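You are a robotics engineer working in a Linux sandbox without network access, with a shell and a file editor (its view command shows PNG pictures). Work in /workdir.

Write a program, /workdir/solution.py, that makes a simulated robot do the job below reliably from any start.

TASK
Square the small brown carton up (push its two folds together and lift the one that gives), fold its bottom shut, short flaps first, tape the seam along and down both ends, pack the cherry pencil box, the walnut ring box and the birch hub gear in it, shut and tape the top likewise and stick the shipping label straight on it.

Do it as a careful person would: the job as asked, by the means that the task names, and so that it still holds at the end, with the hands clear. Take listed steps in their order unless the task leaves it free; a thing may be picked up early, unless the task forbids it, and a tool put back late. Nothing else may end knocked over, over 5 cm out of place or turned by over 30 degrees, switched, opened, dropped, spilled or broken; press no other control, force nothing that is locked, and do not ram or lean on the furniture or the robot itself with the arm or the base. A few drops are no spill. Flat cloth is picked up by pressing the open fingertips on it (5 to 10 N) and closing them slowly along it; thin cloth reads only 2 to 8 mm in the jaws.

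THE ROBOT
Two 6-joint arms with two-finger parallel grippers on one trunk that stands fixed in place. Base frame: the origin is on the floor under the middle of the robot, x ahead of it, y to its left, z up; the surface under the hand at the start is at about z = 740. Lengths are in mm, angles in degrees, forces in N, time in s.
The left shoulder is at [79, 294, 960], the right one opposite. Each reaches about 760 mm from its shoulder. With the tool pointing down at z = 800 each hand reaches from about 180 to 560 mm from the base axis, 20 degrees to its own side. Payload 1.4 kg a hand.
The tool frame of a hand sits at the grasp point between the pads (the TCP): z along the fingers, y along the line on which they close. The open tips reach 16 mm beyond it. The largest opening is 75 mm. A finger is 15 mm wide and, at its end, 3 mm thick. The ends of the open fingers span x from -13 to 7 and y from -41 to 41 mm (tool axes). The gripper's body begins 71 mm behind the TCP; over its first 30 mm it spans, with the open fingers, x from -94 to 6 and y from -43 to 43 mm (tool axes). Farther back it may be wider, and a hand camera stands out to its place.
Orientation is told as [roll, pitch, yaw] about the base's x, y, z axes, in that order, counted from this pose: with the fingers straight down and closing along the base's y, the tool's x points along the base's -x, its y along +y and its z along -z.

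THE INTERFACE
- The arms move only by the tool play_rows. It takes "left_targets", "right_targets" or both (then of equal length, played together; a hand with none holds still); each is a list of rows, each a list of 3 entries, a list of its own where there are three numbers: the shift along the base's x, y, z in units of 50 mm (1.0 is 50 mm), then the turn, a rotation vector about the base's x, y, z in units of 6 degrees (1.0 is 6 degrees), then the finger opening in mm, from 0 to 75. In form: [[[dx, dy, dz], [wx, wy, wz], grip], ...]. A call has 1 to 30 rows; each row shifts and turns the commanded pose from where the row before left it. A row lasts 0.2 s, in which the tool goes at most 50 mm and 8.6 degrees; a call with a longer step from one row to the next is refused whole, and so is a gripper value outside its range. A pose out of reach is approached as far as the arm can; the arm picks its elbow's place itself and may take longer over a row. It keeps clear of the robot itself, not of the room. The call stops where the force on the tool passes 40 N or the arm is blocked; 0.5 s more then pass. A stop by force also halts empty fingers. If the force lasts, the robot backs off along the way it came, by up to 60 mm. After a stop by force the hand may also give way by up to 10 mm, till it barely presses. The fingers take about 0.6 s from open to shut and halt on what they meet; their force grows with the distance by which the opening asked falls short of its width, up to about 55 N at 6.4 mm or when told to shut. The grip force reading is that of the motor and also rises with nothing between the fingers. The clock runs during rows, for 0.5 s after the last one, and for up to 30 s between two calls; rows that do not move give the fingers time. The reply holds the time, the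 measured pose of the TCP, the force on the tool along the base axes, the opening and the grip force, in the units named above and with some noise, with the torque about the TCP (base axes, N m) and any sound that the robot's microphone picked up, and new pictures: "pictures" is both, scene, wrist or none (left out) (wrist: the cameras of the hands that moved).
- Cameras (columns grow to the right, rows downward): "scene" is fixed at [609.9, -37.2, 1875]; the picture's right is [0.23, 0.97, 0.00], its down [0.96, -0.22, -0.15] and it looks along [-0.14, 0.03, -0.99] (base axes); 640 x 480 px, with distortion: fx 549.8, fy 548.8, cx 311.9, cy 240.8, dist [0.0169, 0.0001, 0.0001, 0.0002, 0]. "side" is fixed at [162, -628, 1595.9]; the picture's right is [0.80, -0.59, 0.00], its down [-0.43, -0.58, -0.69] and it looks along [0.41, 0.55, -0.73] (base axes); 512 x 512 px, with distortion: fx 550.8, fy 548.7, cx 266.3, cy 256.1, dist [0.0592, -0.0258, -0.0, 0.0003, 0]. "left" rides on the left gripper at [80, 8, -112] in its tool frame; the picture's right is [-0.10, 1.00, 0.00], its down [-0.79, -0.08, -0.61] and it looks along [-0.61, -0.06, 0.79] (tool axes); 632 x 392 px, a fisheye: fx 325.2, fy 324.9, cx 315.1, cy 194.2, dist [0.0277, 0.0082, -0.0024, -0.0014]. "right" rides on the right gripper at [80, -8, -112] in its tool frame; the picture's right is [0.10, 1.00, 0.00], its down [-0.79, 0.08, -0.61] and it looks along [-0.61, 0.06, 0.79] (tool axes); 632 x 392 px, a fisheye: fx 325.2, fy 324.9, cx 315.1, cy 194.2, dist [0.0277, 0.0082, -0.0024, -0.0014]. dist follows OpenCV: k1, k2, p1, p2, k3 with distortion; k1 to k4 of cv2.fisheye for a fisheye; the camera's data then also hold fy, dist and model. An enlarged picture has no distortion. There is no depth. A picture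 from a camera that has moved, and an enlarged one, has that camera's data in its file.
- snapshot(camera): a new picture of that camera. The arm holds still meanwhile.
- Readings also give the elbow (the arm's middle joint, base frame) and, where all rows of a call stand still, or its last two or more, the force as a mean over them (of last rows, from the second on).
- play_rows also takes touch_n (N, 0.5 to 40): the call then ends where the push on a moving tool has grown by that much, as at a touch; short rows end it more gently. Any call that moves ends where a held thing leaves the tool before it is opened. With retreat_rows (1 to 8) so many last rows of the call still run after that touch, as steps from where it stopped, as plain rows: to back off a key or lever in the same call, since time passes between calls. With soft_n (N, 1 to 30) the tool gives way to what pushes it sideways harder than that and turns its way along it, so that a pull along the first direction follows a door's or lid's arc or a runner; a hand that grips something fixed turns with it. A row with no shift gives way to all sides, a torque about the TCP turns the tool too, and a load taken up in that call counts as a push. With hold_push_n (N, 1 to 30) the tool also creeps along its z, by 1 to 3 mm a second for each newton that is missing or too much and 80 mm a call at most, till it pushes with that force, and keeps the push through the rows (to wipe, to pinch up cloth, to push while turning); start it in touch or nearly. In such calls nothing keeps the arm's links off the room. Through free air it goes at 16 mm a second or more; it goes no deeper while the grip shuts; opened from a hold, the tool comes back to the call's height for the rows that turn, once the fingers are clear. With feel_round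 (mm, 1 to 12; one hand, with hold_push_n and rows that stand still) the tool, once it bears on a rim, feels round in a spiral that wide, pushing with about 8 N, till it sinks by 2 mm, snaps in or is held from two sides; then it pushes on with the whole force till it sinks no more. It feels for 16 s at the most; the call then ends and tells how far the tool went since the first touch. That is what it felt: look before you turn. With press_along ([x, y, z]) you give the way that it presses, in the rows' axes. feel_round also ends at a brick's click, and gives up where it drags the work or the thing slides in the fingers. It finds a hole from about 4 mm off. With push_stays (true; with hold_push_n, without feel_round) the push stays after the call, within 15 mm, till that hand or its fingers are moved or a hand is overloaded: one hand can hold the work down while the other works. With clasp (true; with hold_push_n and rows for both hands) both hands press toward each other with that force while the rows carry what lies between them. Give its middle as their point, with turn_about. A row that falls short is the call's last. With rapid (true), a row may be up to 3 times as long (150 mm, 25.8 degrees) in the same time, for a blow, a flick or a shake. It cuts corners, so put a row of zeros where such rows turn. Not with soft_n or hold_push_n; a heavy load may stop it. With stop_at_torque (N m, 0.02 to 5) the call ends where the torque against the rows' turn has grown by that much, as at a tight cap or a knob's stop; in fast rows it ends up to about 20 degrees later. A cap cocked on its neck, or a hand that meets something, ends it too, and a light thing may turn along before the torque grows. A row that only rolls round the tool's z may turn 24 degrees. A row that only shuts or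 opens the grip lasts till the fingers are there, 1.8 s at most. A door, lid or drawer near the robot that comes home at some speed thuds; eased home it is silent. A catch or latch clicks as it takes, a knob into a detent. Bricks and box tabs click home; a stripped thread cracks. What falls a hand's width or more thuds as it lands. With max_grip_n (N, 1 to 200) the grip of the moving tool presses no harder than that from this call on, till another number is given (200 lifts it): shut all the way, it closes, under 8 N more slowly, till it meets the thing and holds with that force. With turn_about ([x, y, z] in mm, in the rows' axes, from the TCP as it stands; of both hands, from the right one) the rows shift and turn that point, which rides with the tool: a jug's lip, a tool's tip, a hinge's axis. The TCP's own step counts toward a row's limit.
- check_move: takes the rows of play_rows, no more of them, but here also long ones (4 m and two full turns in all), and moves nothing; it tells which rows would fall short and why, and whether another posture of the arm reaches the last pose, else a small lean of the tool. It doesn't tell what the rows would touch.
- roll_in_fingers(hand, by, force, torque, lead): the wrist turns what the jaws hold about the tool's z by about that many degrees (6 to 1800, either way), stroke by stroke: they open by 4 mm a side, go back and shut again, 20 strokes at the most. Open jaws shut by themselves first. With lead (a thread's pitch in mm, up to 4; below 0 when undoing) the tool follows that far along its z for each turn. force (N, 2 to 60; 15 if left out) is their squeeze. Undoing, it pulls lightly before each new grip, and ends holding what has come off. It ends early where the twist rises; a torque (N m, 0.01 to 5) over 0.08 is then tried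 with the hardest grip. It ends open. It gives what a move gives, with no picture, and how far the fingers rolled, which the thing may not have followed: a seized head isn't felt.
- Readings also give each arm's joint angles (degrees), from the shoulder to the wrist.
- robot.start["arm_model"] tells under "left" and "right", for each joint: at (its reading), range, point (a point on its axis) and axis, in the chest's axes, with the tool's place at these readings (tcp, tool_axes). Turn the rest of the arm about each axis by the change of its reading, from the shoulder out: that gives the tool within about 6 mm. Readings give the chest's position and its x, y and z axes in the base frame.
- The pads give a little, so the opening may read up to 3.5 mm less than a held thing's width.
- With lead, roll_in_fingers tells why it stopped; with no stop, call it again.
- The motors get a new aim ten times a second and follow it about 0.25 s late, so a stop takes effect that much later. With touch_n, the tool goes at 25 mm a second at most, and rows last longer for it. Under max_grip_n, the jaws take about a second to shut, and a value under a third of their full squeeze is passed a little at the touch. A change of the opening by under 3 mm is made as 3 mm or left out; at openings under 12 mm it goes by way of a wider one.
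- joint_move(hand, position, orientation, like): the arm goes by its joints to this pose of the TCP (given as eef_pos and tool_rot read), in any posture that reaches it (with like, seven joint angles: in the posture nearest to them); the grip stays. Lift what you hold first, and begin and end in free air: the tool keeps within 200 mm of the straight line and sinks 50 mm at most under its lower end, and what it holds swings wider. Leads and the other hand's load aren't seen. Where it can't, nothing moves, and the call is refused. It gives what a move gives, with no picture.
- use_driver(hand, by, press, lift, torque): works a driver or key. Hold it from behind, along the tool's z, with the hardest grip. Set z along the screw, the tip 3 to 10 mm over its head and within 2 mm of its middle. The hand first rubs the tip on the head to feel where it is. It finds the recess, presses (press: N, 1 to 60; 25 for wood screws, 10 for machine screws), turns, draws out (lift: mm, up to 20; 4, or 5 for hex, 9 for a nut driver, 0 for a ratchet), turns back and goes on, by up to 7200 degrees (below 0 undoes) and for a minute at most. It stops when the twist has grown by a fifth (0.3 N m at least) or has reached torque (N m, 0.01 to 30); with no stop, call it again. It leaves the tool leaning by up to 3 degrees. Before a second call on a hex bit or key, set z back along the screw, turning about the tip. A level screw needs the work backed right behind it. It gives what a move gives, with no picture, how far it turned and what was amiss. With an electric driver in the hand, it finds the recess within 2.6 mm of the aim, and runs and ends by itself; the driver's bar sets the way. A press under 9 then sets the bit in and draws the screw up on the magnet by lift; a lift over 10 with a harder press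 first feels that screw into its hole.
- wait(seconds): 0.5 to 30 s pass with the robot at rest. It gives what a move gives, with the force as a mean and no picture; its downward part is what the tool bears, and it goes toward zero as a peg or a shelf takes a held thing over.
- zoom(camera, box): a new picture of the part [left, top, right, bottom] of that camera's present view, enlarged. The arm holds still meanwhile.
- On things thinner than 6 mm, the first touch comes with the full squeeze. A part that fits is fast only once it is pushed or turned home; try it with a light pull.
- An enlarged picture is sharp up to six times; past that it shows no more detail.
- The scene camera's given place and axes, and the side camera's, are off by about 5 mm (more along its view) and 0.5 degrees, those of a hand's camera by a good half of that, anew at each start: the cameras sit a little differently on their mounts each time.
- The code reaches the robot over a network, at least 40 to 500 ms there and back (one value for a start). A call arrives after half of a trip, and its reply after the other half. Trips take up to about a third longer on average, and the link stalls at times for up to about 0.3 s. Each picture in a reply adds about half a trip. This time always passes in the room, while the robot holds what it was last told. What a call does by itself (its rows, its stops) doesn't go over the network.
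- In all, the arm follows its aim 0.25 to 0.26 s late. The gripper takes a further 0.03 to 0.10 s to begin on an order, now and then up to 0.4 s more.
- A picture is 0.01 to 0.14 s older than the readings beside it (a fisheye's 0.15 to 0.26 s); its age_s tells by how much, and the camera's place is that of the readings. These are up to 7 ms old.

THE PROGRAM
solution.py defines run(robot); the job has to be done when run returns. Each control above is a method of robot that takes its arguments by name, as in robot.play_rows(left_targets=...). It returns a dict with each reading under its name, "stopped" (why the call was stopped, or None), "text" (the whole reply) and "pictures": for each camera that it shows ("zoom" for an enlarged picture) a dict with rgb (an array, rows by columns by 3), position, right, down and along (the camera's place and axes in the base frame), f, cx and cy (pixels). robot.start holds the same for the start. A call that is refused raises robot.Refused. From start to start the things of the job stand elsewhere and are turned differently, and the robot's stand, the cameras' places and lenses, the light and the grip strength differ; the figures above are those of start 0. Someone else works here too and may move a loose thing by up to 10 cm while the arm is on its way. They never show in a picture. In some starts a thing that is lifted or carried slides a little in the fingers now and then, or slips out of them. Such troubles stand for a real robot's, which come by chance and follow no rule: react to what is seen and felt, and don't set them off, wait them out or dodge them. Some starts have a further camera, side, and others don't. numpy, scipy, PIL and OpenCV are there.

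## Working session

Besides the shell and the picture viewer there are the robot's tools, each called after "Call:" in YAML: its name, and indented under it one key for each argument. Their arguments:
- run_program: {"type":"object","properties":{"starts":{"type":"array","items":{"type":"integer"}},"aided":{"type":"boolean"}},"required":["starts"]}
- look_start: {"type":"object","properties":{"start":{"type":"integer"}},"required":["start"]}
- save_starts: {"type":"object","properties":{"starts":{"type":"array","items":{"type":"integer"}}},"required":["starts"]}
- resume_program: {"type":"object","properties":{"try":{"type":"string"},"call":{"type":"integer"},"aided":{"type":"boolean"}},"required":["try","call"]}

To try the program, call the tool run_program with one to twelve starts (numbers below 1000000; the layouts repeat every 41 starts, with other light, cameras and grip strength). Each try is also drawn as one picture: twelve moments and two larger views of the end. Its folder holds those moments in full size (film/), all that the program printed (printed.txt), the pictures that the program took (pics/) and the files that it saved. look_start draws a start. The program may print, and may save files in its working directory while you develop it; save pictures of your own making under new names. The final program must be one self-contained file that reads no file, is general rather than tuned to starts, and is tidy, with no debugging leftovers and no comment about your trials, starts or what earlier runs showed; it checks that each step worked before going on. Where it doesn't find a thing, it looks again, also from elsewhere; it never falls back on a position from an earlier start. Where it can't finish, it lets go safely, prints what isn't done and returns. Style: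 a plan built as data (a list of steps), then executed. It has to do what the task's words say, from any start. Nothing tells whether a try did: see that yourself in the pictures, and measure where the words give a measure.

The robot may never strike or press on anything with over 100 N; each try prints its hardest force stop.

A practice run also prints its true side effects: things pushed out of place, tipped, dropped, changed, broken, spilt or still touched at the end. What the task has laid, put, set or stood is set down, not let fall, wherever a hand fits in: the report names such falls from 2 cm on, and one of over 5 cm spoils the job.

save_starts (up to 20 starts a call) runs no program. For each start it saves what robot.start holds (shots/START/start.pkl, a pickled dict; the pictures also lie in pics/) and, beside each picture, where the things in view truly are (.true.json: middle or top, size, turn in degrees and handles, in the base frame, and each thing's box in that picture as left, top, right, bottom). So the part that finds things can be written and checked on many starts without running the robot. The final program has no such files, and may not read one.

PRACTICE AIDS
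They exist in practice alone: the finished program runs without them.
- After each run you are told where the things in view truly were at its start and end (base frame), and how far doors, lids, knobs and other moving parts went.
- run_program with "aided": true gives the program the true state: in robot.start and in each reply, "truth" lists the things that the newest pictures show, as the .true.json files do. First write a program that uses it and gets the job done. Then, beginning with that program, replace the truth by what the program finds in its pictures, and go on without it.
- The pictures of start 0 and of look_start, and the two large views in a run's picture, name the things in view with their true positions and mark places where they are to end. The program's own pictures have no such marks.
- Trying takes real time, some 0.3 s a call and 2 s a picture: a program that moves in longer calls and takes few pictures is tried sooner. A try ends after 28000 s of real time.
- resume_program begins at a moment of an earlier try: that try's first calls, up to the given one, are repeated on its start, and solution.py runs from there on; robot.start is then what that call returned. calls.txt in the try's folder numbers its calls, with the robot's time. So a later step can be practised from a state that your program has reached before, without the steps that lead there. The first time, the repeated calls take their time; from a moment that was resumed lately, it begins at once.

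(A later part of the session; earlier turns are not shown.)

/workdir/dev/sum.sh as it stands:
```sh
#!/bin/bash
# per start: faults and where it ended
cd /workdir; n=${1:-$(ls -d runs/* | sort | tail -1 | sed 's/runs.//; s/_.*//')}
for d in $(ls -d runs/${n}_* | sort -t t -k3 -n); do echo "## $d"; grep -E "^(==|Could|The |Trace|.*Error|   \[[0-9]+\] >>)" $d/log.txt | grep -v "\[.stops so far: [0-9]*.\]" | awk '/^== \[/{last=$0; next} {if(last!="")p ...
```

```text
truly, parts that move: small brown carton back wall turns from 90 (shut) to 0 (open) degrees: 178 at the start, 45 to 178 on the way, 92.3 at the end; small brown carton right wall turns from 90 (shut) to 0 (open) degrees: 2 at the start, 2 to 135 on the way, 87.7 at the end; small brown carton back top flap turns from 90 (shut) to 0 (open) degrees: 0 at the start, -2.8 to 90.4 on the way, 90.2 at the end; small brown carton back bottom flap turns from 90 (shut) to 0 (open) degrees: 0 at the start, -22.7 to 90.3 on the way, 90 at the end; small brown carton right top flap turns from 90 (shut) to 0 (open) degrees: -0 at the start, -2.2 to 98.3 on the way, 89.9 at the end; small brown carton right bottom flap turns from 90 (shut) to 0 (open) degrees: -0 at the start, -5.3 to 100.2 on the way, 89.7 at the end; small brown carton left top flap turns from 90 (shut) to 0 (open) degrees: 0 at the start, -1.4 to 166.8 on the way, 90.1 at the end; small brown carton left wall turns from 90 (shut) to 0 (open) degrees: 2 at the start, 2 to 135 on the way, 87.7 at the end

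start 64: the program ran to its end; ended at 1409 s after 754 calls; force stops 0; side effects: none; picture: runs/100_start64/film.png
truly, at the start (base frame, mm): small brown carton middle [356.0, -48.0, 742.0], turned -119.0 degrees; cherry pencil box middle [373.0, 361.0, 757.0], turned 44.0 degrees; small brown carton inside top [317.0, -26.0, 818.0], turned -119.0 degrees; walnut ring box middle [372.0, 152.0, 760.0], turned -24.0 degrees; birch hub gear middle [502.0, 125.0, 754.0], turned 84.0 degrees; shipping label middle [522.0, -313.0, 815.0], turned -74.0 degrees; small brown carton back wall middle [285.0, -179.0, 751.0], turned to 178.0 degrees (shut 90.0, open 0.0); small brown carton back bottom flap middle [207.0, -137.0, 751.0], turned to 0.0 degrees (shut 90.0, open 0.0); small brown carton right wall middle [268.0, -210.0, 744.0], turned to 2.0 degrees (shut 90.0, open 0.0); small brown carton back top flap middle [363.0, -222.0, 751.0], turned to 0.0 degrees (shut 90.0, open 0.0); small brown carton left bottom flap middle [299.0, 24.0, 748.0], turned to 0.0 degrees (shut 90.0, open 0.0); small brown carton left wall middle [373.0, -17.0, 748.0], turned to 2.0 degrees (shut 90.0, open 0.0); small brown carton right bottom flap middle [193.0, -170.0, 744.0], turned to -0.0 degrees (shut 90.0, open 0.0); small brown carton front bottom flap middle [278.0, -5.0, 742.0], turned to 0.0 degrees (shut 90.0, open 0.0); small brown carton right top flap middle [343.0, -251.0, 744.0], turned to -0.0 degrees (shut 90.0, open 0.0); small brown carton front top flap middle [434.0, -90.0, 742.0], turned to 0.0 degrees (shut 90.0, open 0.0)
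truly, at the end (base frame, mm): small brown carton middle [463.0, 3.0, 792.0], turned -41.0 degrees; cherry pencil box middle [415.0, -98.0, 764.0], turned -40.0 degrees; small brown carton inside top [412.0, -55.0, 748.0], turned -41.0 degrees; walnut ring box middle [442.0, -43.0, 765.0], turned 44.0 degrees; birch hub gear middle [487.0, -80.0, 761.0], turned 49.0 degrees; shipping label middle [439.0, -29.0, 845.0], turned 49.0 degrees; red tape gun middle [425.0, -458.0, 769.0], turned 35.0 degrees; small brown carton back top flap middle [390.0, -87.0, 843.0], turned to 89.8 degrees (shut 90.0, open 0.0); small brown carton right top flap middle [469.0, -106.0, 839.0], turned to 89.9 degrees (shut 90.0, open 0.0); small brown carton back wall middle [365.0, -116.0, 792.0], turned to 91.9 degrees (shut 90.0, open 0.0); label feeder middle [547.0, -306.0, 777.0], turned -74.0 degrees; small brown carton right wall middle [498.0, -130.0, 792.0], turned to 88.1 degrees (shut 90.0, open 0.0); small brown carton front top flap middle [437.0, -26.0, 843.0], turned to 90.2 degrees (shut 90.0, open 0.0); small brown carton left top flap middle [359.0, -7.0, 838.0], turned to 92.0 degrees (shut 90.0, open 0.0); small brown carton back bottom flap middle [390.0, -87.0, 742.0], turned to 90.0 degrees (shut 90.0, open 0.0); small brown carton right bottom flap middle [469.0, -106.0, 745.0], turned to 89.7 degrees (shut 90.0, open 0.0)
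truly, parts that move: small brown carton back wall turns from 90 (shut) to 0 (open) degrees: 178 at the start, 45 to 178 on the way, 91.9 at the end; small brown carton back bottom flap turns from 90 (shut) to 0 (open) degrees: 0 at the start, -22.8 to 90.3 on the way, 90 at the end; small brown carton right wall turns from 90 (shut) to 0 (open) degrees: 2 at the start, 2 to 135 on the way, 88.1 at the end; small brown carton back top flap turns from 90 (shut) to 0 (open) degrees: 0 at the start, -2 to 90.4 on the way, 89.8 at the end; small brown carton left bottom flap turns from 90 (shut) to 0 (open) degrees: 0 at the start, -6 to 166.4 on the way, 89.7 at the end; small brown carton left wall turns from 90 (shut) to 0 (open) degrees: 2 at the start, 2 to 135 on the way, 88.1 at the end; small brown carton right bottom flap turns from 90 (shut) to 0 (open) degrees: -0 at the start, -5.5 to 100.1 on the way, 89.7 at the end; small brown carton front bottom flap turns from 90 (shut) to 0 (open) degrees: 0 at the start, -4.1 to 90.4 on the way, 90 at the end

start 72: the program ran to its end; ended at 1140 s after 760 calls; force stops 0; side effects: none; picture: runs/100_start72/film.png
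truly, at the start (base frame, mm): small brown carton middle [345.0, 33.0, 742.0], turned -76.0 degrees; cherry pencil box middle [294.0, 352.0, 757.0], turned 59.0 degrees; small brown carton inside top [301.0, 22.0, 818.0], turned -76.0 degrees; walnut ring box middle [516.0, 325.0, 760.0], turned -173.0 degrees; birch hub gear middle [322.0, 215.0, 754.0], turned 40.0 degrees; shipping label middle [510.0, -322.0, 815.0], turned -75.0 degrees; small brown carton left wall middle [336.0, 67.0, 748.0], turned to 2.0 degrees (shut 90.0, open 0.0); small brown carton left top flap middle [418.0, 88.0, 748.0], turned to 0.0 degrees (shut 90.0, open 0.0); small brown carton back bottom flap middle [296.0, -134.0, 751.0], turned to 0.0 degrees (shut 90.0, open 0.0); small brown carton front bottom flap middle [259.0, 11.0, 742.0], turned to 0.0 degrees (shut 90.0, open 0.0); small brown carton left bottom flap middle [254.0, 46.0, 748.0], turned to 0.0 degrees (shut 90.0, open 0.0); small brown carton front top flap middle [431.0, 55.0, 742.0], turned to 0.0 degrees (shut 90.0, open 0.0); small brown carton back wall middle [382.0, -112.0, 751.0], turned to 178.0 degrees (shut 90.0, open 0.0); small brown carton right bottom flap middle [308.0, -168.0, 744.0], turned to -0.0 degrees (shut 90.0, open 0.0); small brown carton right wall middle [390.0, -147.0, 744.0], turned to 2.0 degrees (shut 90.0, open 0.0); small brown carton back top flap middle [468.0, -90.0, 751.0], turned to 0.0 degrees (shut 90.0, open 0.0)
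truly, at the end (base frame, mm): small brown carton middle [488.0, 6.0, 792.0], turned -40.0 degrees; cherry pencil box middle [445.0, -94.0, 764.0], turned -38.0 degrees; small brown carton inside top [439.0, -53.0, 748.0], turned -40.0 degrees; walnut ring box middle [466.0, -33.0, 763.0], turned 140.0 degrees; birch hub gear middle [516.0, -77.0, 761.0], turned -40.0 degrees; shipping label middle [414.0, -79.0, 845.0], turned 49.0 degrees; red tape gun middle [395.0, -453.0, 769.0], turned 8.0 degrees; small brown carton back top flap middle [415.0, -83.0, 843.0], turned to 90.2 degrees (shut 90.0, open 0.0); label feeder middle [535.0, -315.0, 777.0], turned -75.0 degrees; small brown carton back wall middle [390.0, -113.0, 792.0], turned to 90.5 degrees (shut 90.0, open 0.0); small brown carton right top flap middle [495.0, -101.0, 839.0], turned to 89.9 degrees (shut 90.0, open 0.0); small brown carton right wall middle [525.0, -126.0, 792.0], turned to 89.5 degrees (shut 90.0, open 0.0); small brown carton left top flap middle [383.0, -6.0, 839.0], turned to 89.9 degrees (shut 90.0, open 0.0); small brown carton front top flap middle [464.0, -24.0, 843.0], turned to 90.2 degrees (shut 90.0, open 0.0); small brown carton back bottom flap middle [415.0, -83.0, 742.0], turned to 90.0 degrees (shut 90.0, open 0.0); small brown carton left wall middle [354.0, 19.0, 792.0], turned to 89.5 degrees (shut 90.0, open 0.0)
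truly, parts that move: small brown carton left wall turns from 90 (shut) to 0 (open) degrees: 2 at the start, 2 to 135 on the way, 89.5 at the end; small brown carton left top flap turns from 90 (shut) to 0 (open) degrees: 0 at the start, -1.5 to 166.5 on the way, 89.9 at the end; small brown carton back bottom flap turns from 90 (shut) to 0 (open) degrees: 0 at the start, -21.6 to 90.3 on the way, 90 at the end; small brown carton front bottom flap turns from 90 (shut) to 0 (open) degrees: 0 at the start, -3.5 to 90.3 on the way, 90 at the end; small brown carton left bottom flap turns from 90 (shut) to 0 (open) degrees: 0 at the start, -6 to 166.2 on the way, 89.7 at the end; small brown carton front top flap turns from 90 (shut) to 0 (open) degrees: 0 at the start, -0.4 to 90.3 on the way, 90.2 at the end; small brown carton back wall turns from 90 (shut) to 0 (open) degrees: 178 at the start, 45 to 178 on the way, 90.5 at the end; small brown carton right bottom flap turns from 90 (shut) to 0 (open) degrees: -0 at the start, -5.4 to 102.6 on the way, 89.7 at the end

start 79: the program ran to its end; ended at 1310 s after 788 calls; force stops 0; side effects: none; picture: runs/100_start79/film.png
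truly, at the start (base frame, mm): small brown carton middle [312.0, -176.0, 742.0], turned -80.0 degrees; cherry pencil box middle [412.0, 204.0, 757.0], turned 112.0 degrees; small brown carton inside top [268.0, -183.0, 818.0], turned -80.0 degrees; walnut ring box middle [270.0, 173.0, 760.0], turned -163.0 degrees; birch hub gear middle [471.0, 65.0, 754.0], turned -38.0 degrees; shipping label middle [570.0, -446.0, 815.0], turned -98.0 degrees; small brown carton left wall middle [306.0, -141.0, 748.0], turned to 2.0 degrees (shut 90.0, open 0.0); small brown carton back wall middle [337.0, -323.0, 751.0], turned to 178.0 degrees (shut 90.0, open 0.0); small brown carton front top flap middle [400.0, -161.0, 742.0], turned to 0.0 degrees (shut 90.0, open 0.0); small brown carton left top flap middle [390.0, -127.0, 748.0], turned to 0.0 degrees (shut 90.0, open 0.0); small brown carton front bottom flap middle [225.0, -190.0, 742.0], turned to 0.0 degrees (shut 90.0, open 0.0); small brown carton left bottom flap middle [223.0, -155.0, 748.0], turned to 0.0 degrees (shut 90.0, open 0.0); small brown carton back top flap middle [425.0, -308.0, 751.0], turned to 0.0 degrees (shut 90.0, open 0.0); small brown carton back bottom flap middle [250.0, -338.0, 751.0], turned to 0.0 degrees (shut 90.0, open 0.0); small brown carton right wall middle [343.0, -358.0, 744.0], turned to 2.0 degrees (shut 90.0, open 0.0); small brown carton right top flap middle [427.0, -344.0, 744.0], turned to -0.0 degrees (shut 90.0, open 0.0)
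truly, at the end (base frame, mm): small brown carton middle [470.0, 12.0, 792.0], turned -40.0 degrees; cherry pencil box middle [424.0, -86.0, 764.0], turned 141.0 degrees; small brown carton inside top [421.0, -47.0, 748.0], turned -40.0 degrees; walnut ring box middle [451.0, -28.0, 765.0], turned -41.0 degrees; shipping label middle [405.0, -81.0, 845.0], turned -130.0 degrees; small brown carton back top flap middle [399.0, -80.0, 843.0], turned to 90.2 degrees (shut 90.0, open 0.0); small brown carton back wall middle [375.0, -109.0, 792.0], turned to 91.6 degrees (shut 90.0, open 0.0); small brown carton right top flap middle [478.0, -97.0, 839.0], turned to 89.9 degrees (shut 90.0, open 0.0); small brown carton right wall middle [508.0, -120.0, 792.0], turned to 88.4 degrees (shut 90.0, open 0.0); label feeder middle [596.0, -450.0, 777.0], turned -98.0 degrees; small brown carton left top flap middle [366.0, -1.0, 838.0], turned to 91.0 degrees (shut 90.0, open 0.0); small brown carton front top flap middle [446.0, -18.0, 843.0], turned to 90.2 degrees (shut 90.0, open 0.0); small brown carton left wall middle [336.0, 23.0, 792.0], turned to 88.4 degrees (shut 90.0, open 0.0); red tape gun middle [448.0, -634.0, 769.0], turned 21.0 degrees; small brown carton back bottom flap middle [399.0, -80.0, 742.0], turned to 90.0 degrees (shut 90.0, open 0.0); small brown carton right bottom flap middle [478.0, -97.0, 745.0], turned to 89.7 degrees (shut 90.0, open 0.0)
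truly, parts that move: small brown carton left wall turns from 90 (shut) to 0 (open) degrees: 2 at the start, 2 to 135 on the way, 88.4 at the end; small brown carton back wall turns from 90 (shut) to 0 (open) degrees: 178 at the start, 45 to 178 on the way, 91.6 at the end; small brown carton front top flap turns from 90 (shut) to 0 (open) degrees: 0 at the start, -0.2 to 90.4 on the way, 90.2 at the end; small brown carton left top flap turns from 90 (shut) to 0 (open) degrees: 0 at the start, -1.4 to 167.5 on the way, 91 at the end; small brown carton front bottom flap turns from 90 (shut) to 0 (open) degrees: 0 at the start, -4.4 to 90.3 on the way, 90 at the end; small brown carton left bottom flap turns from 90 (shut) to 0 (open) degrees: 0 at the start, -5.9 to 165.8 on the way, 89.7 at the end; small brown carton back top flap turns from 90 (shut) to 0 (open) degrees: 0 at the start, -2.8 to 90.4 on the way, 90.2 at the end; small brown carton back bottom flap turns from 90 (shut) to 0 (open) degrees: 0 at the start, -22.6 to 90.3 on the way, 90 at the end

start 45: the program ran to its end; ended at 1358 s after 798 calls; force stops 0; side effects: none; picture: runs/100_start45/film.png
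truly, at the start (base frame, mm): small brown carton middle [384.0, -84.0, 742.0], turned -70.0 degrees; cherry pencil box middle [386.0, 251.0, 757.0], turned -142.0 degrees; small brown carton inside top [343.0, -99.0, 818.0], turned -70.0 degrees; walnut ring box middle [572.0, 125.0, 760.0], turned -136.0 degrees; birch hub gear middle [342.0, 96.0, 754.0], turned 37.0 degrees; shipping label middle [619.0, -450.0, 815.0], turned -78.0 degrees; small brown carton back bottom flap middle [352.0, -255.0, 751.0], turned to 0.0 degrees (shut 90.0, open 0.0); small brown carton back wall middle [436.0, -225.0, 751.0], turned to 178.0 degrees (shut 90.0, open 0.0); small brown carton front bottom flap middle [301.0, -114.0, 742.0], turned to 0.0 degrees (shut 90.0, open 0.0); small brown carton right bottom flap middle [368.0, -287.0, 744.0], turned to -0.0 degrees (shut 90.0, open 0.0); small brown carton left bottom flap middle [293.0, -80.0, 748.0], turned to 0.0 degrees (shut 90.0, open 0.0); small brown carton right wall middle [448.0, -258.0, 744.0], turned to 2.0 degrees (shut 90.0, open 0.0); small brown carton left wall middle [372.0, -51.0, 748.0], turned to 2.0 degrees (shut 90.0, open 0.0); small brown carton back top flap middle [519.0, -194.0, 751.0], turned to 0.0 degrees (shut 90.0, open 0.0); small brown carton left top flap middle [452.0, -22.0, 748.0], turned to 0.0 degrees (shut 90.0, open 0.0); small brown carton front top flap middle [468.0, -53.0, 742.0], turned to 0.0 degrees (shut 90.0, open 0.0)
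truly, at the end (base frame, mm): small brown carton middle [479.0, 1.0, 792.0], turned -40.0 degrees; cherry pencil box middle [435.0, -100.0, 764.0], turned 142.0 degrees; walnut ring box middle [463.0, -44.0, 766.0], turned -132.0 degrees; birch hub gear middle [507.0, -82.0, 761.0], turned -101.0 degrees; shipping label middle [454.0, -32.0, 845.0], turned 49.0 degrees; small brown carton back top flap middle [409.0, -92.0, 843.0], turned to 90.0 degrees (shut 90.0, open 0.0); small brown carton back wall middle [385.0, -121.0, 792.0], turned to 92.3 degrees (shut 90.0, open 0.0); small brown carton right top flap middle [487.0, -108.0, 839.0], turned to 89.9 degrees (shut 90.0, open 0.0); red tape gun middle [450.0, -558.0, 769.0], turned 3.0 degrees; small brown carton right wall middle [518.0, -132.0, 792.0], turned to 87.7 degrees (shut 90.0, open 0.0); small brown carton left top flap middle [376.0, -12.0, 839.0], turned to 90.6 degrees (shut 90.0, open 0.0); small brown carton front top flap middle [454.0, -29.0, 843.0], turned to 90.3 degrees (shut 90.0, open 0.0); small brown carton back bottom flap middle [409.0, -92.0, 742.0], turned to 90.0 degrees (shut 90.0, open 0.0); small brown carton right bottom flap middle [487.0, -108.0, 745.0], turned to 89.7 degrees (shut 90.0, open 0.0); small brown carton left wall middle [346.0, 11.0, 792.0], turned to 87.7 degrees (shut 90.0, open 0.0)
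truly, parts that move: small brown carton back bottom flap turns from 90 (shut) to 0 (open) degrees: 0 at the start, -22.9 to 90.3 on the way, 90 at the end; small brown carton back wall turns from 90 (shut) to 0 (open) degrees: 178 at the start, 45 to 178 on the way, 92.3 at the end; small brown carton front bottom flap turns from 90 (shut) to 0 (open) degrees: 0 at the start, -5.6 to 90.3 on the way, 90 at the end; small brown carton right bottom flap turns from 90 (shut) to 0 (open) degrees: -0 at the start, -5.7 to 95.2 on the way, 89.7 at the end; small brown carton left bottom flap turns from 90 (shut) to 0 (open) degrees: 0 at the start, -5.9 to 165.6 on the way, 89.7 at the end; small brown carton right wall turns from 90 (shut) to 0 (open) degrees: 2 at the start, 2 to 135 on the way, 87.7 at the end; small brown carton left wall turns from 90 (shut) to 0 (open) degrees: 2 at the start, 2 to 135 on the way, 87.7 at the end; small brown carton back top flap turns from 90 (shut) to 0 (open) degrees: 0 at the start, -2.1 to 90.4 on the way, 90 at the end

start 57: the program ran to its end; ended at 1330 s after 786 calls; force stops 0; side effects: none; picture: runs/100_start57/film.png
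truly, at the start (base frame, mm): cherry pencil box middle [329.0, 339.0, 757.0], turned -96.0 degrees; small brown carton inside top [377.0, -69.0, 818.0], turned -97.0 degrees; walnut ring box middle [532.0, 164.0, 760.0], turned 42.0 degrees; birch hub gear middle [297.0, 123.0, 754.0], turned 56.0 degrees; shipping label middle [451.0, -416.0, 815.0], turned -83.0 degrees; small brown carton back bottom flap middle [314.0, -212.0, 751.0], turned to 0.0 degrees (shut 90.0, open 0.0); small brown carton right bottom flap middle [314.0, -248.0, 744.0], turned to -0.0 degrees (shut 90.0, open 0.0); small brown carton front bottom flap middle [334.0, -64.0, 742.0], turned to 0.0 degrees (shut 90.0, open 0.0); small brown carton back wall middle [403.0, -224.0, 751.0], turned to 178.0 degrees (shut 90.0, open 0.0); small brown carton left bottom flap middle [342.0, -29.0, 748.0], turned to 0.0 degrees (shut 90.0, open 0.0); small brown carton right wall middle [398.0, -259.0, 744.0], turned to 2.0 degrees (shut 90.0, open 0.0); small brown carton left wall middle [426.0, -40.0, 748.0], turned to 2.0 degrees (shut 90.0, open 0.0); small brown carton back top flap middle [491.0, -235.0, 751.0], turned to 0.0 degrees (shut 90.0, open 0.0); small brown carton front top flap middle [510.0, -86.0, 742.0], turned to 0.0 degrees (shut 90.0, open 0.0); small brown carton left top flap middle [510.0, -51.0, 748.0], turned to 0.0 degrees (shut 90.0, open 0.0); label feeder middle [476.0, -413.0, 777.0], turned -83.0 degrees
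truly, at the end (base frame, mm): small brown carton middle [461.0, 12.0, 792.0], turned -40.0 degrees; cherry pencil box middle [414.0, -88.0, 764.0], turned 140.0 degrees; small brown carton inside top [412.0, -47.0, 748.0], turned -40.0 degrees; walnut ring box middle [438.0, -33.0, 765.0], turned 47.0 degrees; birch hub gear middle [487.0, -75.0, 761.0], turned 81.0 degrees; shipping label middle [386.0, -79.0, 845.0], turned 50.0 degrees; label feeder middle [476.0, -413.0, 777.0], turned -83.0 degrees; small brown carton back top flap middle [388.0, -78.0, 843.0], turned to 90.2 degrees (shut 90.0, open 0.0); small brown carton back wall middle [364.0, -107.0, 792.0], turned to 90.9 degrees (shut 90.0, open 0.0); small brown carton right top flap middle [468.0, -96.0, 839.0], turned to 89.9 degrees (shut 90.0, open 0.0); red tape gun middle [414.0, -571.0, 769.0], turned -2.0 degrees; small brown carton right wall middle [498.0, -120.0, 792.0], turned to 89.1 degrees (shut 90.0, open 0.0); small brown carton left top flap middle [357.0, 0.0, 838.0], turned to 91.2 degrees (shut 90.0, open 0.0); small brown carton front top flap middle [437.0, -17.0, 843.0], turned to 90.2 degrees (shut 90.0, open 0.0); small brown carton left wall middle [327.0, 25.0, 792.0], turned to 89.1 degrees (shut 90.0, open 0.0); small brown carton back bottom flap middle [388.0, -78.0, 742.0], turned to 90.0 degrees (shut 90.0, open 0.0)
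truly, parts that move: small brown carton back bottom flap turns from 90 (shut) to 0 (open) degrees: 0 at the start, -25.1 to 90.3 on the way, 90 at the end; small brown carton right bottom flap turns from 90 (shut) to 0 (open) degrees: -0 at the start, -5.4 to 100.2 on the way, 89.7 at the end; small brown carton front bottom flap turns from 90 (shut) to 0 (open) degrees: 0 at the start, -5.2 to 90.3 on the way, 90 at the end; small brown carton back wall turns from 90 (shut) to 0 (open) degrees: 178 at the start, 45 to 178 on the way, 90.9 at the end; small brown carton left bottom flap turns from 90 (shut) to 0 (open) degrees: 0 at the start, -6.2 to 166.7 on the way, 89.7 at the end; small brown carton right wall turns from 90 (shut) to 0 (open) degrees: 2 at the start, 2 to 135 on the way, 89.1 at the end; small brown carton left wall turns from 90 (shut) to 0 (open) degrees: 2 at the start, 2 to 135 on the way, 89.1 at the end; small brown carton back top flap turns from 90 (shut) to 0 (open) degrees: 0 at the start, -1.6 to 90.3 on the way, 90.2 at the end

start 65: the program ran to its end; ended at 339 s after 174 calls; force stops 0; side effects: none; picture: runs/100_start65/film.png
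truly, at the start (base frame, mm): small brown carton middle [379.0, 68.0, 742.0], turned -104.0 degrees; cherry pencil box middle [303.0, 347.0, 757.0], turned 4.0 degrees; small brown carton inside top [336.0, 79.0, 818.0], turned -104.0 degrees; walnut ring box middle [493.0, 299.0, 760.0], turned 91.0 degrees; birch hub gear middle [586.0, 112.0, 754.0], turned 115.0 degrees; shipping label middle [609.0, -320.0, 815.0], turned -79.0 degrees; small brown carton back bottom flap middle [255.0, -55.0, 751.0], turned to 0.0 degrees (shut 90.0, open 0.0); small brown carton back wall middle [341.0, -77.0, 751.0], turned to 178.0 degrees (shut 90.0, open 0.0); small brown carton left bottom flap middle [305.0, 123.0, 748.0], turned to 0.0 degrees (shut 90.0, open 0.0); small brown carton front bottom flap middle [293.0, 90.0, 742.0], turned to 0.0 degrees (shut 90.0, open 0.0); small brown carton back top flap middle [427.0, -99.0, 751.0], turned to 0.0 degrees (shut 90.0, open 0.0); small brown carton left wall middle [387.0, 102.0, 748.0], turned to 2.0 degrees (shut 90.0, open 0.0); small brown carton front top flap middle [465.0, 46.0, 742.0], turned to 0.0 degrees (shut 90.0, open 0.0); small brown carton left top flap middle [470.0, 81.0, 748.0], turned to 0.0 degrees (shut 90.0, open 0.0)
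truly, at the end (base frame, mm): small brown carton middle [380.0, 44.0, 866.0], turned -75.0 degrees; cherry pencil box middle [303.0, 347.0, 757.0], turned 4.0 degrees; small brown carton inside top [454.0, 64.0, 911.0], turned -75.0 degrees; walnut ring box middle [493.0, 299.0, 760.0], turned 91.0 degrees; birch hub gear middle [443.0, 399.0, 754.0], turned 120.0 degrees; shipping label middle [609.0, -320.0, 815.0], turned -79.0 degrees; small brown carton right bottom flap middle [460.0, -117.0, 951.0], turned to 0.0 degrees (shut 90.0, open 0.0); small brown carton left bottom flap middle [405.0, 97.0, 951.0], turned to 0.0 degrees (shut 90.0, open 0.0); red tape gun middle [384.0, -457.0, 769.0], turned 13.0 degrees; small brown carton front bottom flap middle [380.0, 44.0, 955.0], turned to 1.0 degrees (shut 90.0, open 0.0); small brown carton right wall middle [460.0, -118.0, 866.0], turned to 27.9 degrees (shut 90.0, open 0.0); small brown carton left wall middle [405.0, 97.0, 866.0], turned to 27.9 degrees (shut 90.0, open 0.0); small brown carton back bottom flap middle [490.0, -63.0, 955.0], turned to -7.0 degrees (shut 90.0, open 0.0); small brown carton back wall middle [486.0, -64.0, 866.0], turned to 152.1 degrees (shut 90.0, open 0.0); small brown carton right top flap middle [461.0, -117.0, 782.0], turned to 1.3 degrees (shut 90.0, open 0.0); small brown carton left top flap middle [406.0, 98.0, 782.0], turned to -1.4 degrees (shut 90.0, open 0.0)
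truly, parts that move: small brown carton back bottom flap turns from 90 (shut) to 0 (open) degrees: 0 at the start, -20.5 to 0 on the way, -7 at the end; small brown carton back wall turns from 90 (shut) to 0 (open) degrees: 178 at the start, 93.6 to 178 on the way, 152.1 at the end; small brown carton left bottom flap turns from 90 (shut) to 0 (open) degrees: 0 at the start, 0 to 0 on the way, 0 at the end; small brown carton front bottom flap turns from 90 (shut) to 0 (open) degrees: 0 at the start, 0 to 1 on the way, 1 at the end; small brown carton back top flap turns from 90 (shut) to 0 (open) degrees: 0 at the start, -1.2 to 0 on the way, -0.2 at the end; small brown carton left wall turns from 90 (shut) to 0 (open) degrees: 2 at the start, 2 to 86.4 on the way, 27.9 at the end; small brown carton front top flap turns from 90 (shut) to 0 (open) degrees: 0 at the start, 0 to 2.5 on the way, 1 at the end; small brown carton left top flap turns from 90 (shut) to 0 (open) degrees: 0 at the start, -1.4 to 0 on the way, -1.4 at the end

start 70: the program ran to its end; ended at 763 s after 382 calls; force stops 0; side effects: none; picture: runs/100_start70/film.png
truly, at the start (base frame, mm): small brown carton middle [342.0, 40.0, 742.0], turned -77.0 degrees; cherry pencil box middle [298.0, 224.0, 757.0], turned 175.0 degrees; small brown carton inside top [298.0, 29.0, 818.0], turned -77.0 degrees; walnut ring box middle [499.0, 233.0, 760.0], turned 175.0 degrees; birch hub gear middle [283.0, 375.0, 754.0], turned 165.0 degrees; shipping label middle [509.0, -252.0, 815.0], turned -83.0 degrees; small brown carton back bottom flap middle [290.0, -127.0, 751.0], turned to 0.0 degrees (shut 90.0, open 0.0); small brown carton front bottom flap middle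 [255.0, 19.0, 742.0], turned to 0.0 degrees (shut 90.0, open 0.0); small brown carton left bottom flap middle [251.0, 54.0, 748.0], turned to 0.0 degrees (shut 90.0, open 0.0); small brown carton back wall middle [377.0, -106.0, 751.0], turned to 178.0 degrees (shut 90.0, open 0.0); small brown carton right bottom flap middle [302.0, -160.0, 744.0], turned to -0.0 degrees (shut 90.0, open 0.0); small brown carton left wall middle [334.0, 74.0, 748.0], turned to 2.0 degrees (shut 90.0, open 0.0); small brown carton right wall middle [385.0, -140.0, 744.0], turned to 2.0 degrees (shut 90.0, open 0.0); small brown carton back top flap middle [463.0, -85.0, 751.0], turned to 0.0 degrees (shut 90.0, open 0.0); small brown carton front top flap middle [428.0, 61.0, 742.0], turned to 0.0 degrees (shut 90.0, open 0.0); small brown carton left top flap middle [416.0, 94.0, 748.0], turned to 0.0 degrees (shut 90.0, open 0.0)
truly, at the end (base frame, mm): small brown carton middle [376.0, -93.0, 866.0], turned -42.0 degrees; cherry pencil box middle [523.0, 362.0, 757.0], turned 90.0 degrees; small brown carton inside top [427.0, -36.0, 911.0], turned -42.0 degrees; walnut ring box middle [425.0, 382.0, 760.0], turned -179.0 degrees; birch hub gear middle [283.0, 375.0, 754.0], turned 165.0 degrees; shipping label middle [509.0, -252.0, 815.0], turned -83.0 degrees; small brown carton front bottom flap middle [401.0, -64.0, 917.0], turned to 90.2 degrees (shut 90.0, open 0.0); red tape gun middle [385.0, -469.0, 769.0], turned 26.0 degrees; small brown carton right bottom flap middle [485.0, -86.0, 913.0], turned to 90.0 degrees (shut 90.0, open 0.0); small brown carton right wall middle [513.0, -112.0, 866.0], turned to 87.6 degrees (shut 90.0, open 0.0); small brown carton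 left wall middle [346.0, 37.0, 866.0], turned to 87.6 degrees (shut 90.0, open 0.0); small brown carton left bottom flap middle [373.0, 11.0, 912.0], turned to 91.3 degrees (shut 90.0, open 0.0); label feeder middle [535.0, -249.0, 777.0], turned -83.0 degrees; small brown carton back bottom flap middle [457.0, -11.0, 917.0], turned to 90.3 degrees (shut 90.0, open 0.0); small brown carton front top flap middle [377.0, -92.0, 778.0], turned to 2.1 degrees (shut 90.0, open 0.0); small brown carton right top flap middle [512.0, -112.0, 782.0], turned to 0.6 degrees (shut 90.0, open 0.0)
truly, parts that move: small brown carton back bottom flap turns from 90 (shut) to 0 (open) degrees: 0 at the start, -24.6 to 90.3 on the way, 90.3 at the end; small brown carton front bottom flap turns from 90 (shut) to 0 (open) degrees: 0 at the start, -5.2 to 90.4 on the way, 90.2 at the end; small brown carton left bottom flap turns from 90 (shut) to 0 (open) degrees: 0 at the start, -5.7 to 165.7 on the way, 91.3 at the end; small brown carton back wall turns from 90 (shut) to 0 (open) degrees: 178 at the start, 45 to 178 on the way, 92.4 at the end; small brown carton right bottom flap turns from 90 (shut) to 0 (open) degrees: -0 at the start, -5.8 to 97.7 on the way, 90 at the end; small brown carton left wall turns from 90 (shut) to 0 (open) degrees: 2 at the start, 2 to 135 on the way, 87.6 at the end; small brown carton right wall turns from 90 (shut) to 0 (open) degrees: 2 at the start, 2 to 135 on the way, 87.6 at the end; small brown carton back top flap turns from 90 (shut) to 0 (open) degrees: 0 at the start, -3 to 8.7 on the way, 1.5 at the end

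start 78: the program ran to its end; ended at 1295 s after 753 calls; force stops 0; side effects: none; picture: runs/100_start78/film.png
truly, at the start (base frame, mm): small brown carton middle [445.0, -21.0, 742.0], turned -80.0 degrees; cherry pencil box middle [442.0, 338.0, 757.0], turned 176.0 degrees; small brown carton inside top [401.0, -29.0, 818.0], turned -80.0 degrees; walnut ring box middle [507.0, 241.0, 760.0], turned 102.0 degrees; birch hub gear middle [644.0, 205.0, 754.0], turned 138.0 degrees; shipping label middle [741.0, -390.0, 815.0], turned -51.0 degrees; small brown carton back bottom flap middle [384.0, -184.0, 751.0], turned to 0.0 degrees (shut 90.0, open 0.0); small brown carton front bottom flap middle [357.0, -37.0, 742.0], turned to 0.0 degrees (shut 90.0, open 0.0); small brown carton left bottom flap middle [355.0, -1.0, 748.0], turned to 0.0 degrees (shut 90.0, open 0.0); small brown carton right bottom flap middle [394.0, -218.0, 744.0], turned to -0.0 degrees (shut 90.0, open 0.0); small brown carton back wall middle [472.0, -168.0, 751.0], turned to 178.0 degrees (shut 90.0, open 0.0); small brown carton left wall middle [438.0, 14.0, 748.0], turned to 2.0 degrees (shut 90.0, open 0.0); small brown carton right wall middle [478.0, -203.0, 744.0], turned to 2.0 degrees (shut 90.0, open 0.0); small brown carton back top flap middle [559.0, -152.0, 751.0], turned to 0.0 degrees (shut 90.0, open 0.0); small brown carton front top flap middle [532.0, -5.0, 742.0], turned to 0.0 degrees (shut 90.0, open 0.0); small brown carton left top flap middle [522.0, 29.0, 748.0], turned to 0.0 degrees (shut 90.0, open 0.0)
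truly, at the end (base frame, mm): small brown carton middle [485.0, 9.0, 792.0], turned -43.0 degrees; cherry pencil box middle [430.0, -87.0, 764.0], turned 137.0 degrees; small brown carton inside top [432.0, -47.0, 748.0], turned -43.0 degrees; birch hub gear middle [507.0, -74.0, 761.0], turned 139.0 degrees; shipping label middle [448.0, -17.0, 845.0], turned 47.0 degrees; small brown carton back top flap middle [410.0, -79.0, 843.0], turned to 89.9 degrees (shut 90.0, open 0.0); small brown carton back wall middle [384.0, -107.0, 792.0], turned to 92.3 degrees (shut 90.0, open 0.0); small brown carton right top flap middle [487.0, -100.0, 839.0], turned to 90.0 degrees (shut 90.0, open 0.0); small brown carton right wall middle [516.0, -126.0, 792.0], turned to 87.7 degrees (shut 90.0, open 0.0); red tape gun middle [502.0, -530.0, 769.0], turned 3.0 degrees; small brown carton front top flap middle [459.0, -19.0, 843.0], turned to 90.3 degrees (shut 90.0, open 0.0); small brown carton left top flap middle [381.0, 2.0, 839.0], turned to 90.9 degrees (shut 90.0, open 0.0); small brown carton left wall middle [353.0, 27.0, 792.0], turned to 87.7 degrees (shut 90.0, open 0.0); small brown carton back bottom flap middle [410.0, -79.0, 742.0], turned to 90.0 degrees (shut 90.0, open 0.0); small brown carton right bottom flap middle [487.0, -100.0, 745.0], turned to 89.7 degrees (shut 90.0, open 0.0)
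truly, parts that move: small brown carton back bottom flap turns from 90 (shut) to 0 (open) degrees: 0 at the start, -23.3 to 90.3 on the way, 90 at the end; small brown carton front bottom flap turns from 90 (shut) to 0 (open) degrees: 0 at the start, -5.6 to 90.3 on the way, 90 at the end; small brown carton left bottom flap turns from 90 (shut) to 0 (open) degrees: 0 at the start, -5.8 to 166.8 on the way, 89.7 at the end; small brown carton right bottom flap turns from 90 (shut) to 0 (open) degrees: -0 at the start, -5.5 to 102.9 on the way, 89.7 at the end; small brown carton back wall turns from 90 (shut) to 0 (open) degrees: 178 at the start, 45 to 178 on the way, 92.3 at the end; small brown carton left wall turns from 90 (shut) to 0 (open) degrees: 2 at the start, 2 to 135 on the way, 87.7 at the end; small brown carton right wall turns from 90 (shut) to 0 (open) degrees: 2 at the start, 2 to 135 on the way, 87.7 at the end; small brown carton back top flap turns from 90 (shut) to 0 (open) degrees: 0 at the start, -2.9 to 90.4 on the way, 89.9 at the end

start 60: the program ran to its end; ended at 1202 s after 771 calls; force stops 0; side effects: none; picture: runs/100_start60/film.png
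truly, at the start (base frame, mm): small brown carton middle [410.0, -153.0, 742.0], turned -121.0 degrees; cherry pencil box middle [381.0, 326.0, 757.0], turned -28.0 degrees; small brown carton inside top [372.0, -130.0, 818.0], turned -121.0 degrees; walnut ring box middle [274.0, 215.0, 760.0], turned 105.0 degrees; birch hub gear middle [516.0, 223.0, 754.0], turned 151.0 degrees; shipping label middle [575.0, -403.0, 815.0], turned -116.0 degrees; small brown carton back bottom flap middle [257.0, -236.0, 751.0], turned to 0.0 degrees (shut 90.0, open 0.0); small brown carton front bottom flap middle [334.0, -107.0, 742.0], turned to 0.0 degrees (shut 90.0, open 0.0); small brown carton right bottom flap middle [242.0, -268.0, 744.0], turned to -0.0 degrees (shut 90.0, open 0.0); small brown carton back wall middle [333.0, -282.0, 751.0], turned to 178.0 degrees (shut 90.0, open 0.0); small brown carton left bottom flap middle [356.0, -79.0, 748.0], turned to 0.0 degrees (shut 90.0, open 0.0); small brown carton right wall middle [315.0, -312.0, 744.0], turned to 2.0 degrees (shut 90.0, open 0.0); small brown carton left wall middle [429.0, -123.0, 748.0], turned to 2.0 degrees (shut 90.0, open 0.0); small brown carton back top flap middle [409.0, -328.0, 751.0], turned to 0.0 degrees (shut 90.0, open 0.0); small brown carton front top flap middle [486.0, -199.0, 742.0], turned to 0.0 degrees (shut 90.0, open 0.0); small brown carton right top flap middle [388.0, -356.0, 744.0], turned to -0.0 degrees (shut 90.0, open 0.0)
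truly, at the end (base frame, mm): small brown carton middle [480.0, 2.0, 792.0], turned -41.0 degrees; cherry pencil box middle [427.0, -94.0, 764.0], turned -40.0 degrees; small brown carton inside top [430.0, -56.0, 748.0], turned -41.0 degrees; walnut ring box middle [458.0, -35.0, 764.0], turned 136.0 degrees; shipping label middle [462.0, -33.0, 846.0], turned -132.0 degrees; small brown carton back top flap middle [404.0, -85.0, 843.0], turned to 89.9 degrees (shut 90.0, open 0.0); red tape gun middle [350.0, -549.0, 769.0], turned 17.0 degrees; small brown carton back wall middle [379.0, -114.0, 792.0], turned to 90.1 degrees (shut 90.0, open 0.0); small brown carton right top flap middle [485.0, -104.0, 839.0], turned to 90.0 degrees (shut 90.0, open 0.0); small brown carton right wall middle [514.0, -129.0, 792.0], turned to 89.9 degrees (shut 90.0, open 0.0); label feeder middle [599.0, -415.0, 777.0], turned -116.0 degrees; small brown carton left top flap middle [374.0, -8.0, 839.0], turned to 90.0 degrees (shut 90.0, open 0.0); small brown carton front top flap middle [455.0, -27.0, 843.0], turned to 90.3 degrees (shut 90.0, open 0.0); small brown carton left wall middle [345.0, 17.0, 792.0], turned to 89.9 degrees (shut 90.0, open 0.0); small brown carton back bottom flap middle [404.0, -85.0, 742.0], turned to 90.0 degrees (shut 90.0, open 0.0); small brown carton right bottom flap middle [485.0, -104.0, 745.0], turned to 89.7 degrees (shut 90.0, open 0.0)
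truly, parts that move: small brown carton back bottom flap turns from 90 (shut) to 0 (open) degrees: 0 at the start, -25.7 to 90.3 on the way, 90 at the end; small brown carton front bottom flap turns from 90 (shut) to 0 (open) degrees: 0 at the start, -4 to 90.4 on the way, 90 at the end; small brown carton right bottom flap turns from 90 (shut) to 0 (open) degrees: -0 at the start, -5.3 to 100.3 on the way, 89.7 at the end; small brown carton back wall turns from 90 (shut) to 0 (open) degrees: 178 at the start, 45 to 178 on the way, 90.1 at the end; small brown carton left bottom flap turns from 90 (shut) to 0 (open) degrees: 0 at the start, -5.9 to 164.7 on the way, 89.7 at the end; small brown carton right wall turns from 90 (shut) to 0 (open) degrees: 2 at the start, 2 to 135 on the way, 89.9 at the end; small brown carton left wall turns from 90 (shut) to 0 (open) degrees: 2 at the start, 2 to 135 on the way, 89.9 at the end; small brown carton back top flap turns from 90 (shut) to 0 (open) degrees: 0 at the start, -4 to 90.4 on the way, 89.9 at the end
```

```bash
cd /workdir; cp -r src src_bak10; dev/sum.sh 100 200 | grep -v heard
```

```text
## runs/100_start45
== [236] 10 fold the bottom shut, short flaps first, and start the tape t=432.8
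== [331] 11 tape the bottom's seam along and down both ends t=None
== [547] 18 fold the top shut, short flaps first, and start the tape t=None
== [654] 19 tape the top's seam along and down both ends t=None
== [777] 25 press the label down t=None
The label is 0.9 degrees off straight.
== [798] END t=None
## runs/100_start46
== [257] 10 fold the bottom shut, short flaps first, and start the tape t=432.9
== [355] 11 tape the bottom's seam along and down both ends t=None
Could not tape the bottom's seam along and down both ends: the tape has been cut too soon.
Could not tape the bottom's seam along and down both ends: the tape has been cut too soon.
Could not tape the bottom's seam along and down both ends: the roller does not bear on the carton.
== GAVE UP
## runs/100_start49
== [197] 10 fold the bottom shut, short flaps first, and start the tape t=393.1
== [289] 11 tape the bottom's seam along and down both ends t=None
== [504] 18 fold the top shut, short flaps first, and start the tape t=None
Could not fold the top shut, short flaps first, and start the tape: the near flap is stuck.
Could not fold the top shut, short flaps first, and start the tape: the near flap is stuck.
Could not fold the top shut, short flaps first, and start the tape: the near flap is stuck.
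Could not fold the top shut, short flaps first, and start the tape: the near flap is stuck.
== GAVE UP
## runs/100_start57
== [84] 4 open the flat carton t=173.5
   [121] >> ['stopped in row 9 (right hand): the arm was blocked; the commanded pose is now the measured one']
Could not open the flat carton: the move was cut short: stopped in row 9 (right hand): the arm was blocked; the commanded pose is now the measured one.
== [247] 10 fold the bottom shut, short flaps first, and start the tape t=447.2
== [337] 11 tape the bottom's seam along and down both ends t=None
== [547] 18 fold the top shut, short flaps first, and start the tape t=None
== [655] 19 tape the top's seam along and down both ends t=None
== [765] 25 press the label down t=None
The label is 0.2 degrees off straight.
== [786] END t=None
## runs/100_start58
== [242] 10 fold the bottom shut, short flaps first, and start the tape t=422.9
== [338] 11 tape the bottom's seam along and down both ends t=None
== [548] 18 fold the top shut, short flaps first, and start the tape t=None
== [656] 19 tape the top's seam along and down both ends t=None
== [770] 25 press the label down t=None
The label is 0.2 degrees off straight.
== [791] END t=None
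## runs/100_start60
== [82] 4 open the flat carton t=159.3
   [119] >> ['stopped in row 8 (right hand): the arm was blocked; the commanded pose is now the measured one']
Could not open the flat carton: the move was cut short: stopped in row 8 (right hand): the arm was blocked; the commanded pose is now the measured one.
== [226] 10 fold the bottom shut, short flaps first, and start the tape t=385.3
== [315] 11 tape the bottom's seam along and down both ends t=None
== [540] 18 fold the top shut, short flaps first, and start the tape t=None
== [654] 19 tape the top's seam along and down both ends t=None
== [750] 25 press the label down t=None
The label is 0.7 degrees off straight.
== [771] END t=None
## runs/100_start64
== [222] 10 fold the bottom shut, short flaps first, and start the tape t=445.4
== [309] 11 tape the bottom's seam along and down both ends t=None
== [534] 18 fold the top shut, short flaps first, and start the tape t=None
== [641] 19 tape the top's seam along and down both ends t=None
== [733] 25 press the label down t=None
The label is 0.1 degrees off straight.
== [754] END t=None
## runs/100_start65
== [116] 5 stand it bottom up t=None
Could not stand it bottom up: the left arm cannot reach there.
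Could not stand it bottom up: the carton is not to be seen.
Could not stand it bottom up: the carton is not to be seen.
== GAVE UP
## runs/100_start70
== [218] 10 fold the bottom shut, short flaps first, and start the tape t=448.8
== [308] 11 tape the bottom's seam along and down both ends t=None
== [350] 13 see that the bottom stays shut t=703.0
Could not see that the bottom stays shut: the flaps have sprung open.
Could not see that the bottom stays shut: the flaps have sprung open.
Could not see that the bottom stays shut: the flaps have sprung open.
== GAVE UP
## runs/100_start72
== [213] 10 fold the bottom shut, short flaps first, and start the tape t=339.1
== [300] 11 tape the bottom's seam along and down both ends t=None
== [504] 18 fold the top shut, short flaps first, and start the tape t=None
== [614] 19 tape the top's seam along and down both ends t=None
== [739] 25 press the label down t=None
The label is 0.7 degrees off straight.
== [760] END t=None
## runs/100_start78
== [202] 10 fold the bottom shut, short flaps first, and start the tape t=378.1
== [298] 11 tape the bottom's seam along and down both ends t=None
== [507] 18 fold the top shut, short flaps first, and start the tape t=None
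== [618] 19 tape the top's seam along and down both ends t=None
== [732] 25 press the label down t=None
The label is 0.4 degrees off straight.
== [753] END t=None
## runs/100_start79
== [244] 10 fold the bottom shut, short flaps first, and start the tape t=438.9
== [342] 11 tape the bottom's seam along and down both ends t=None
== [567] 18 fold the top shut, short flaps first, and start the tape t=None
== [679] 19 tape the top's seam along and down both ends t=None
== [767] 25 press the label down t=None
The label is 0.3 degrees off straight.
== [788] END t=None
```

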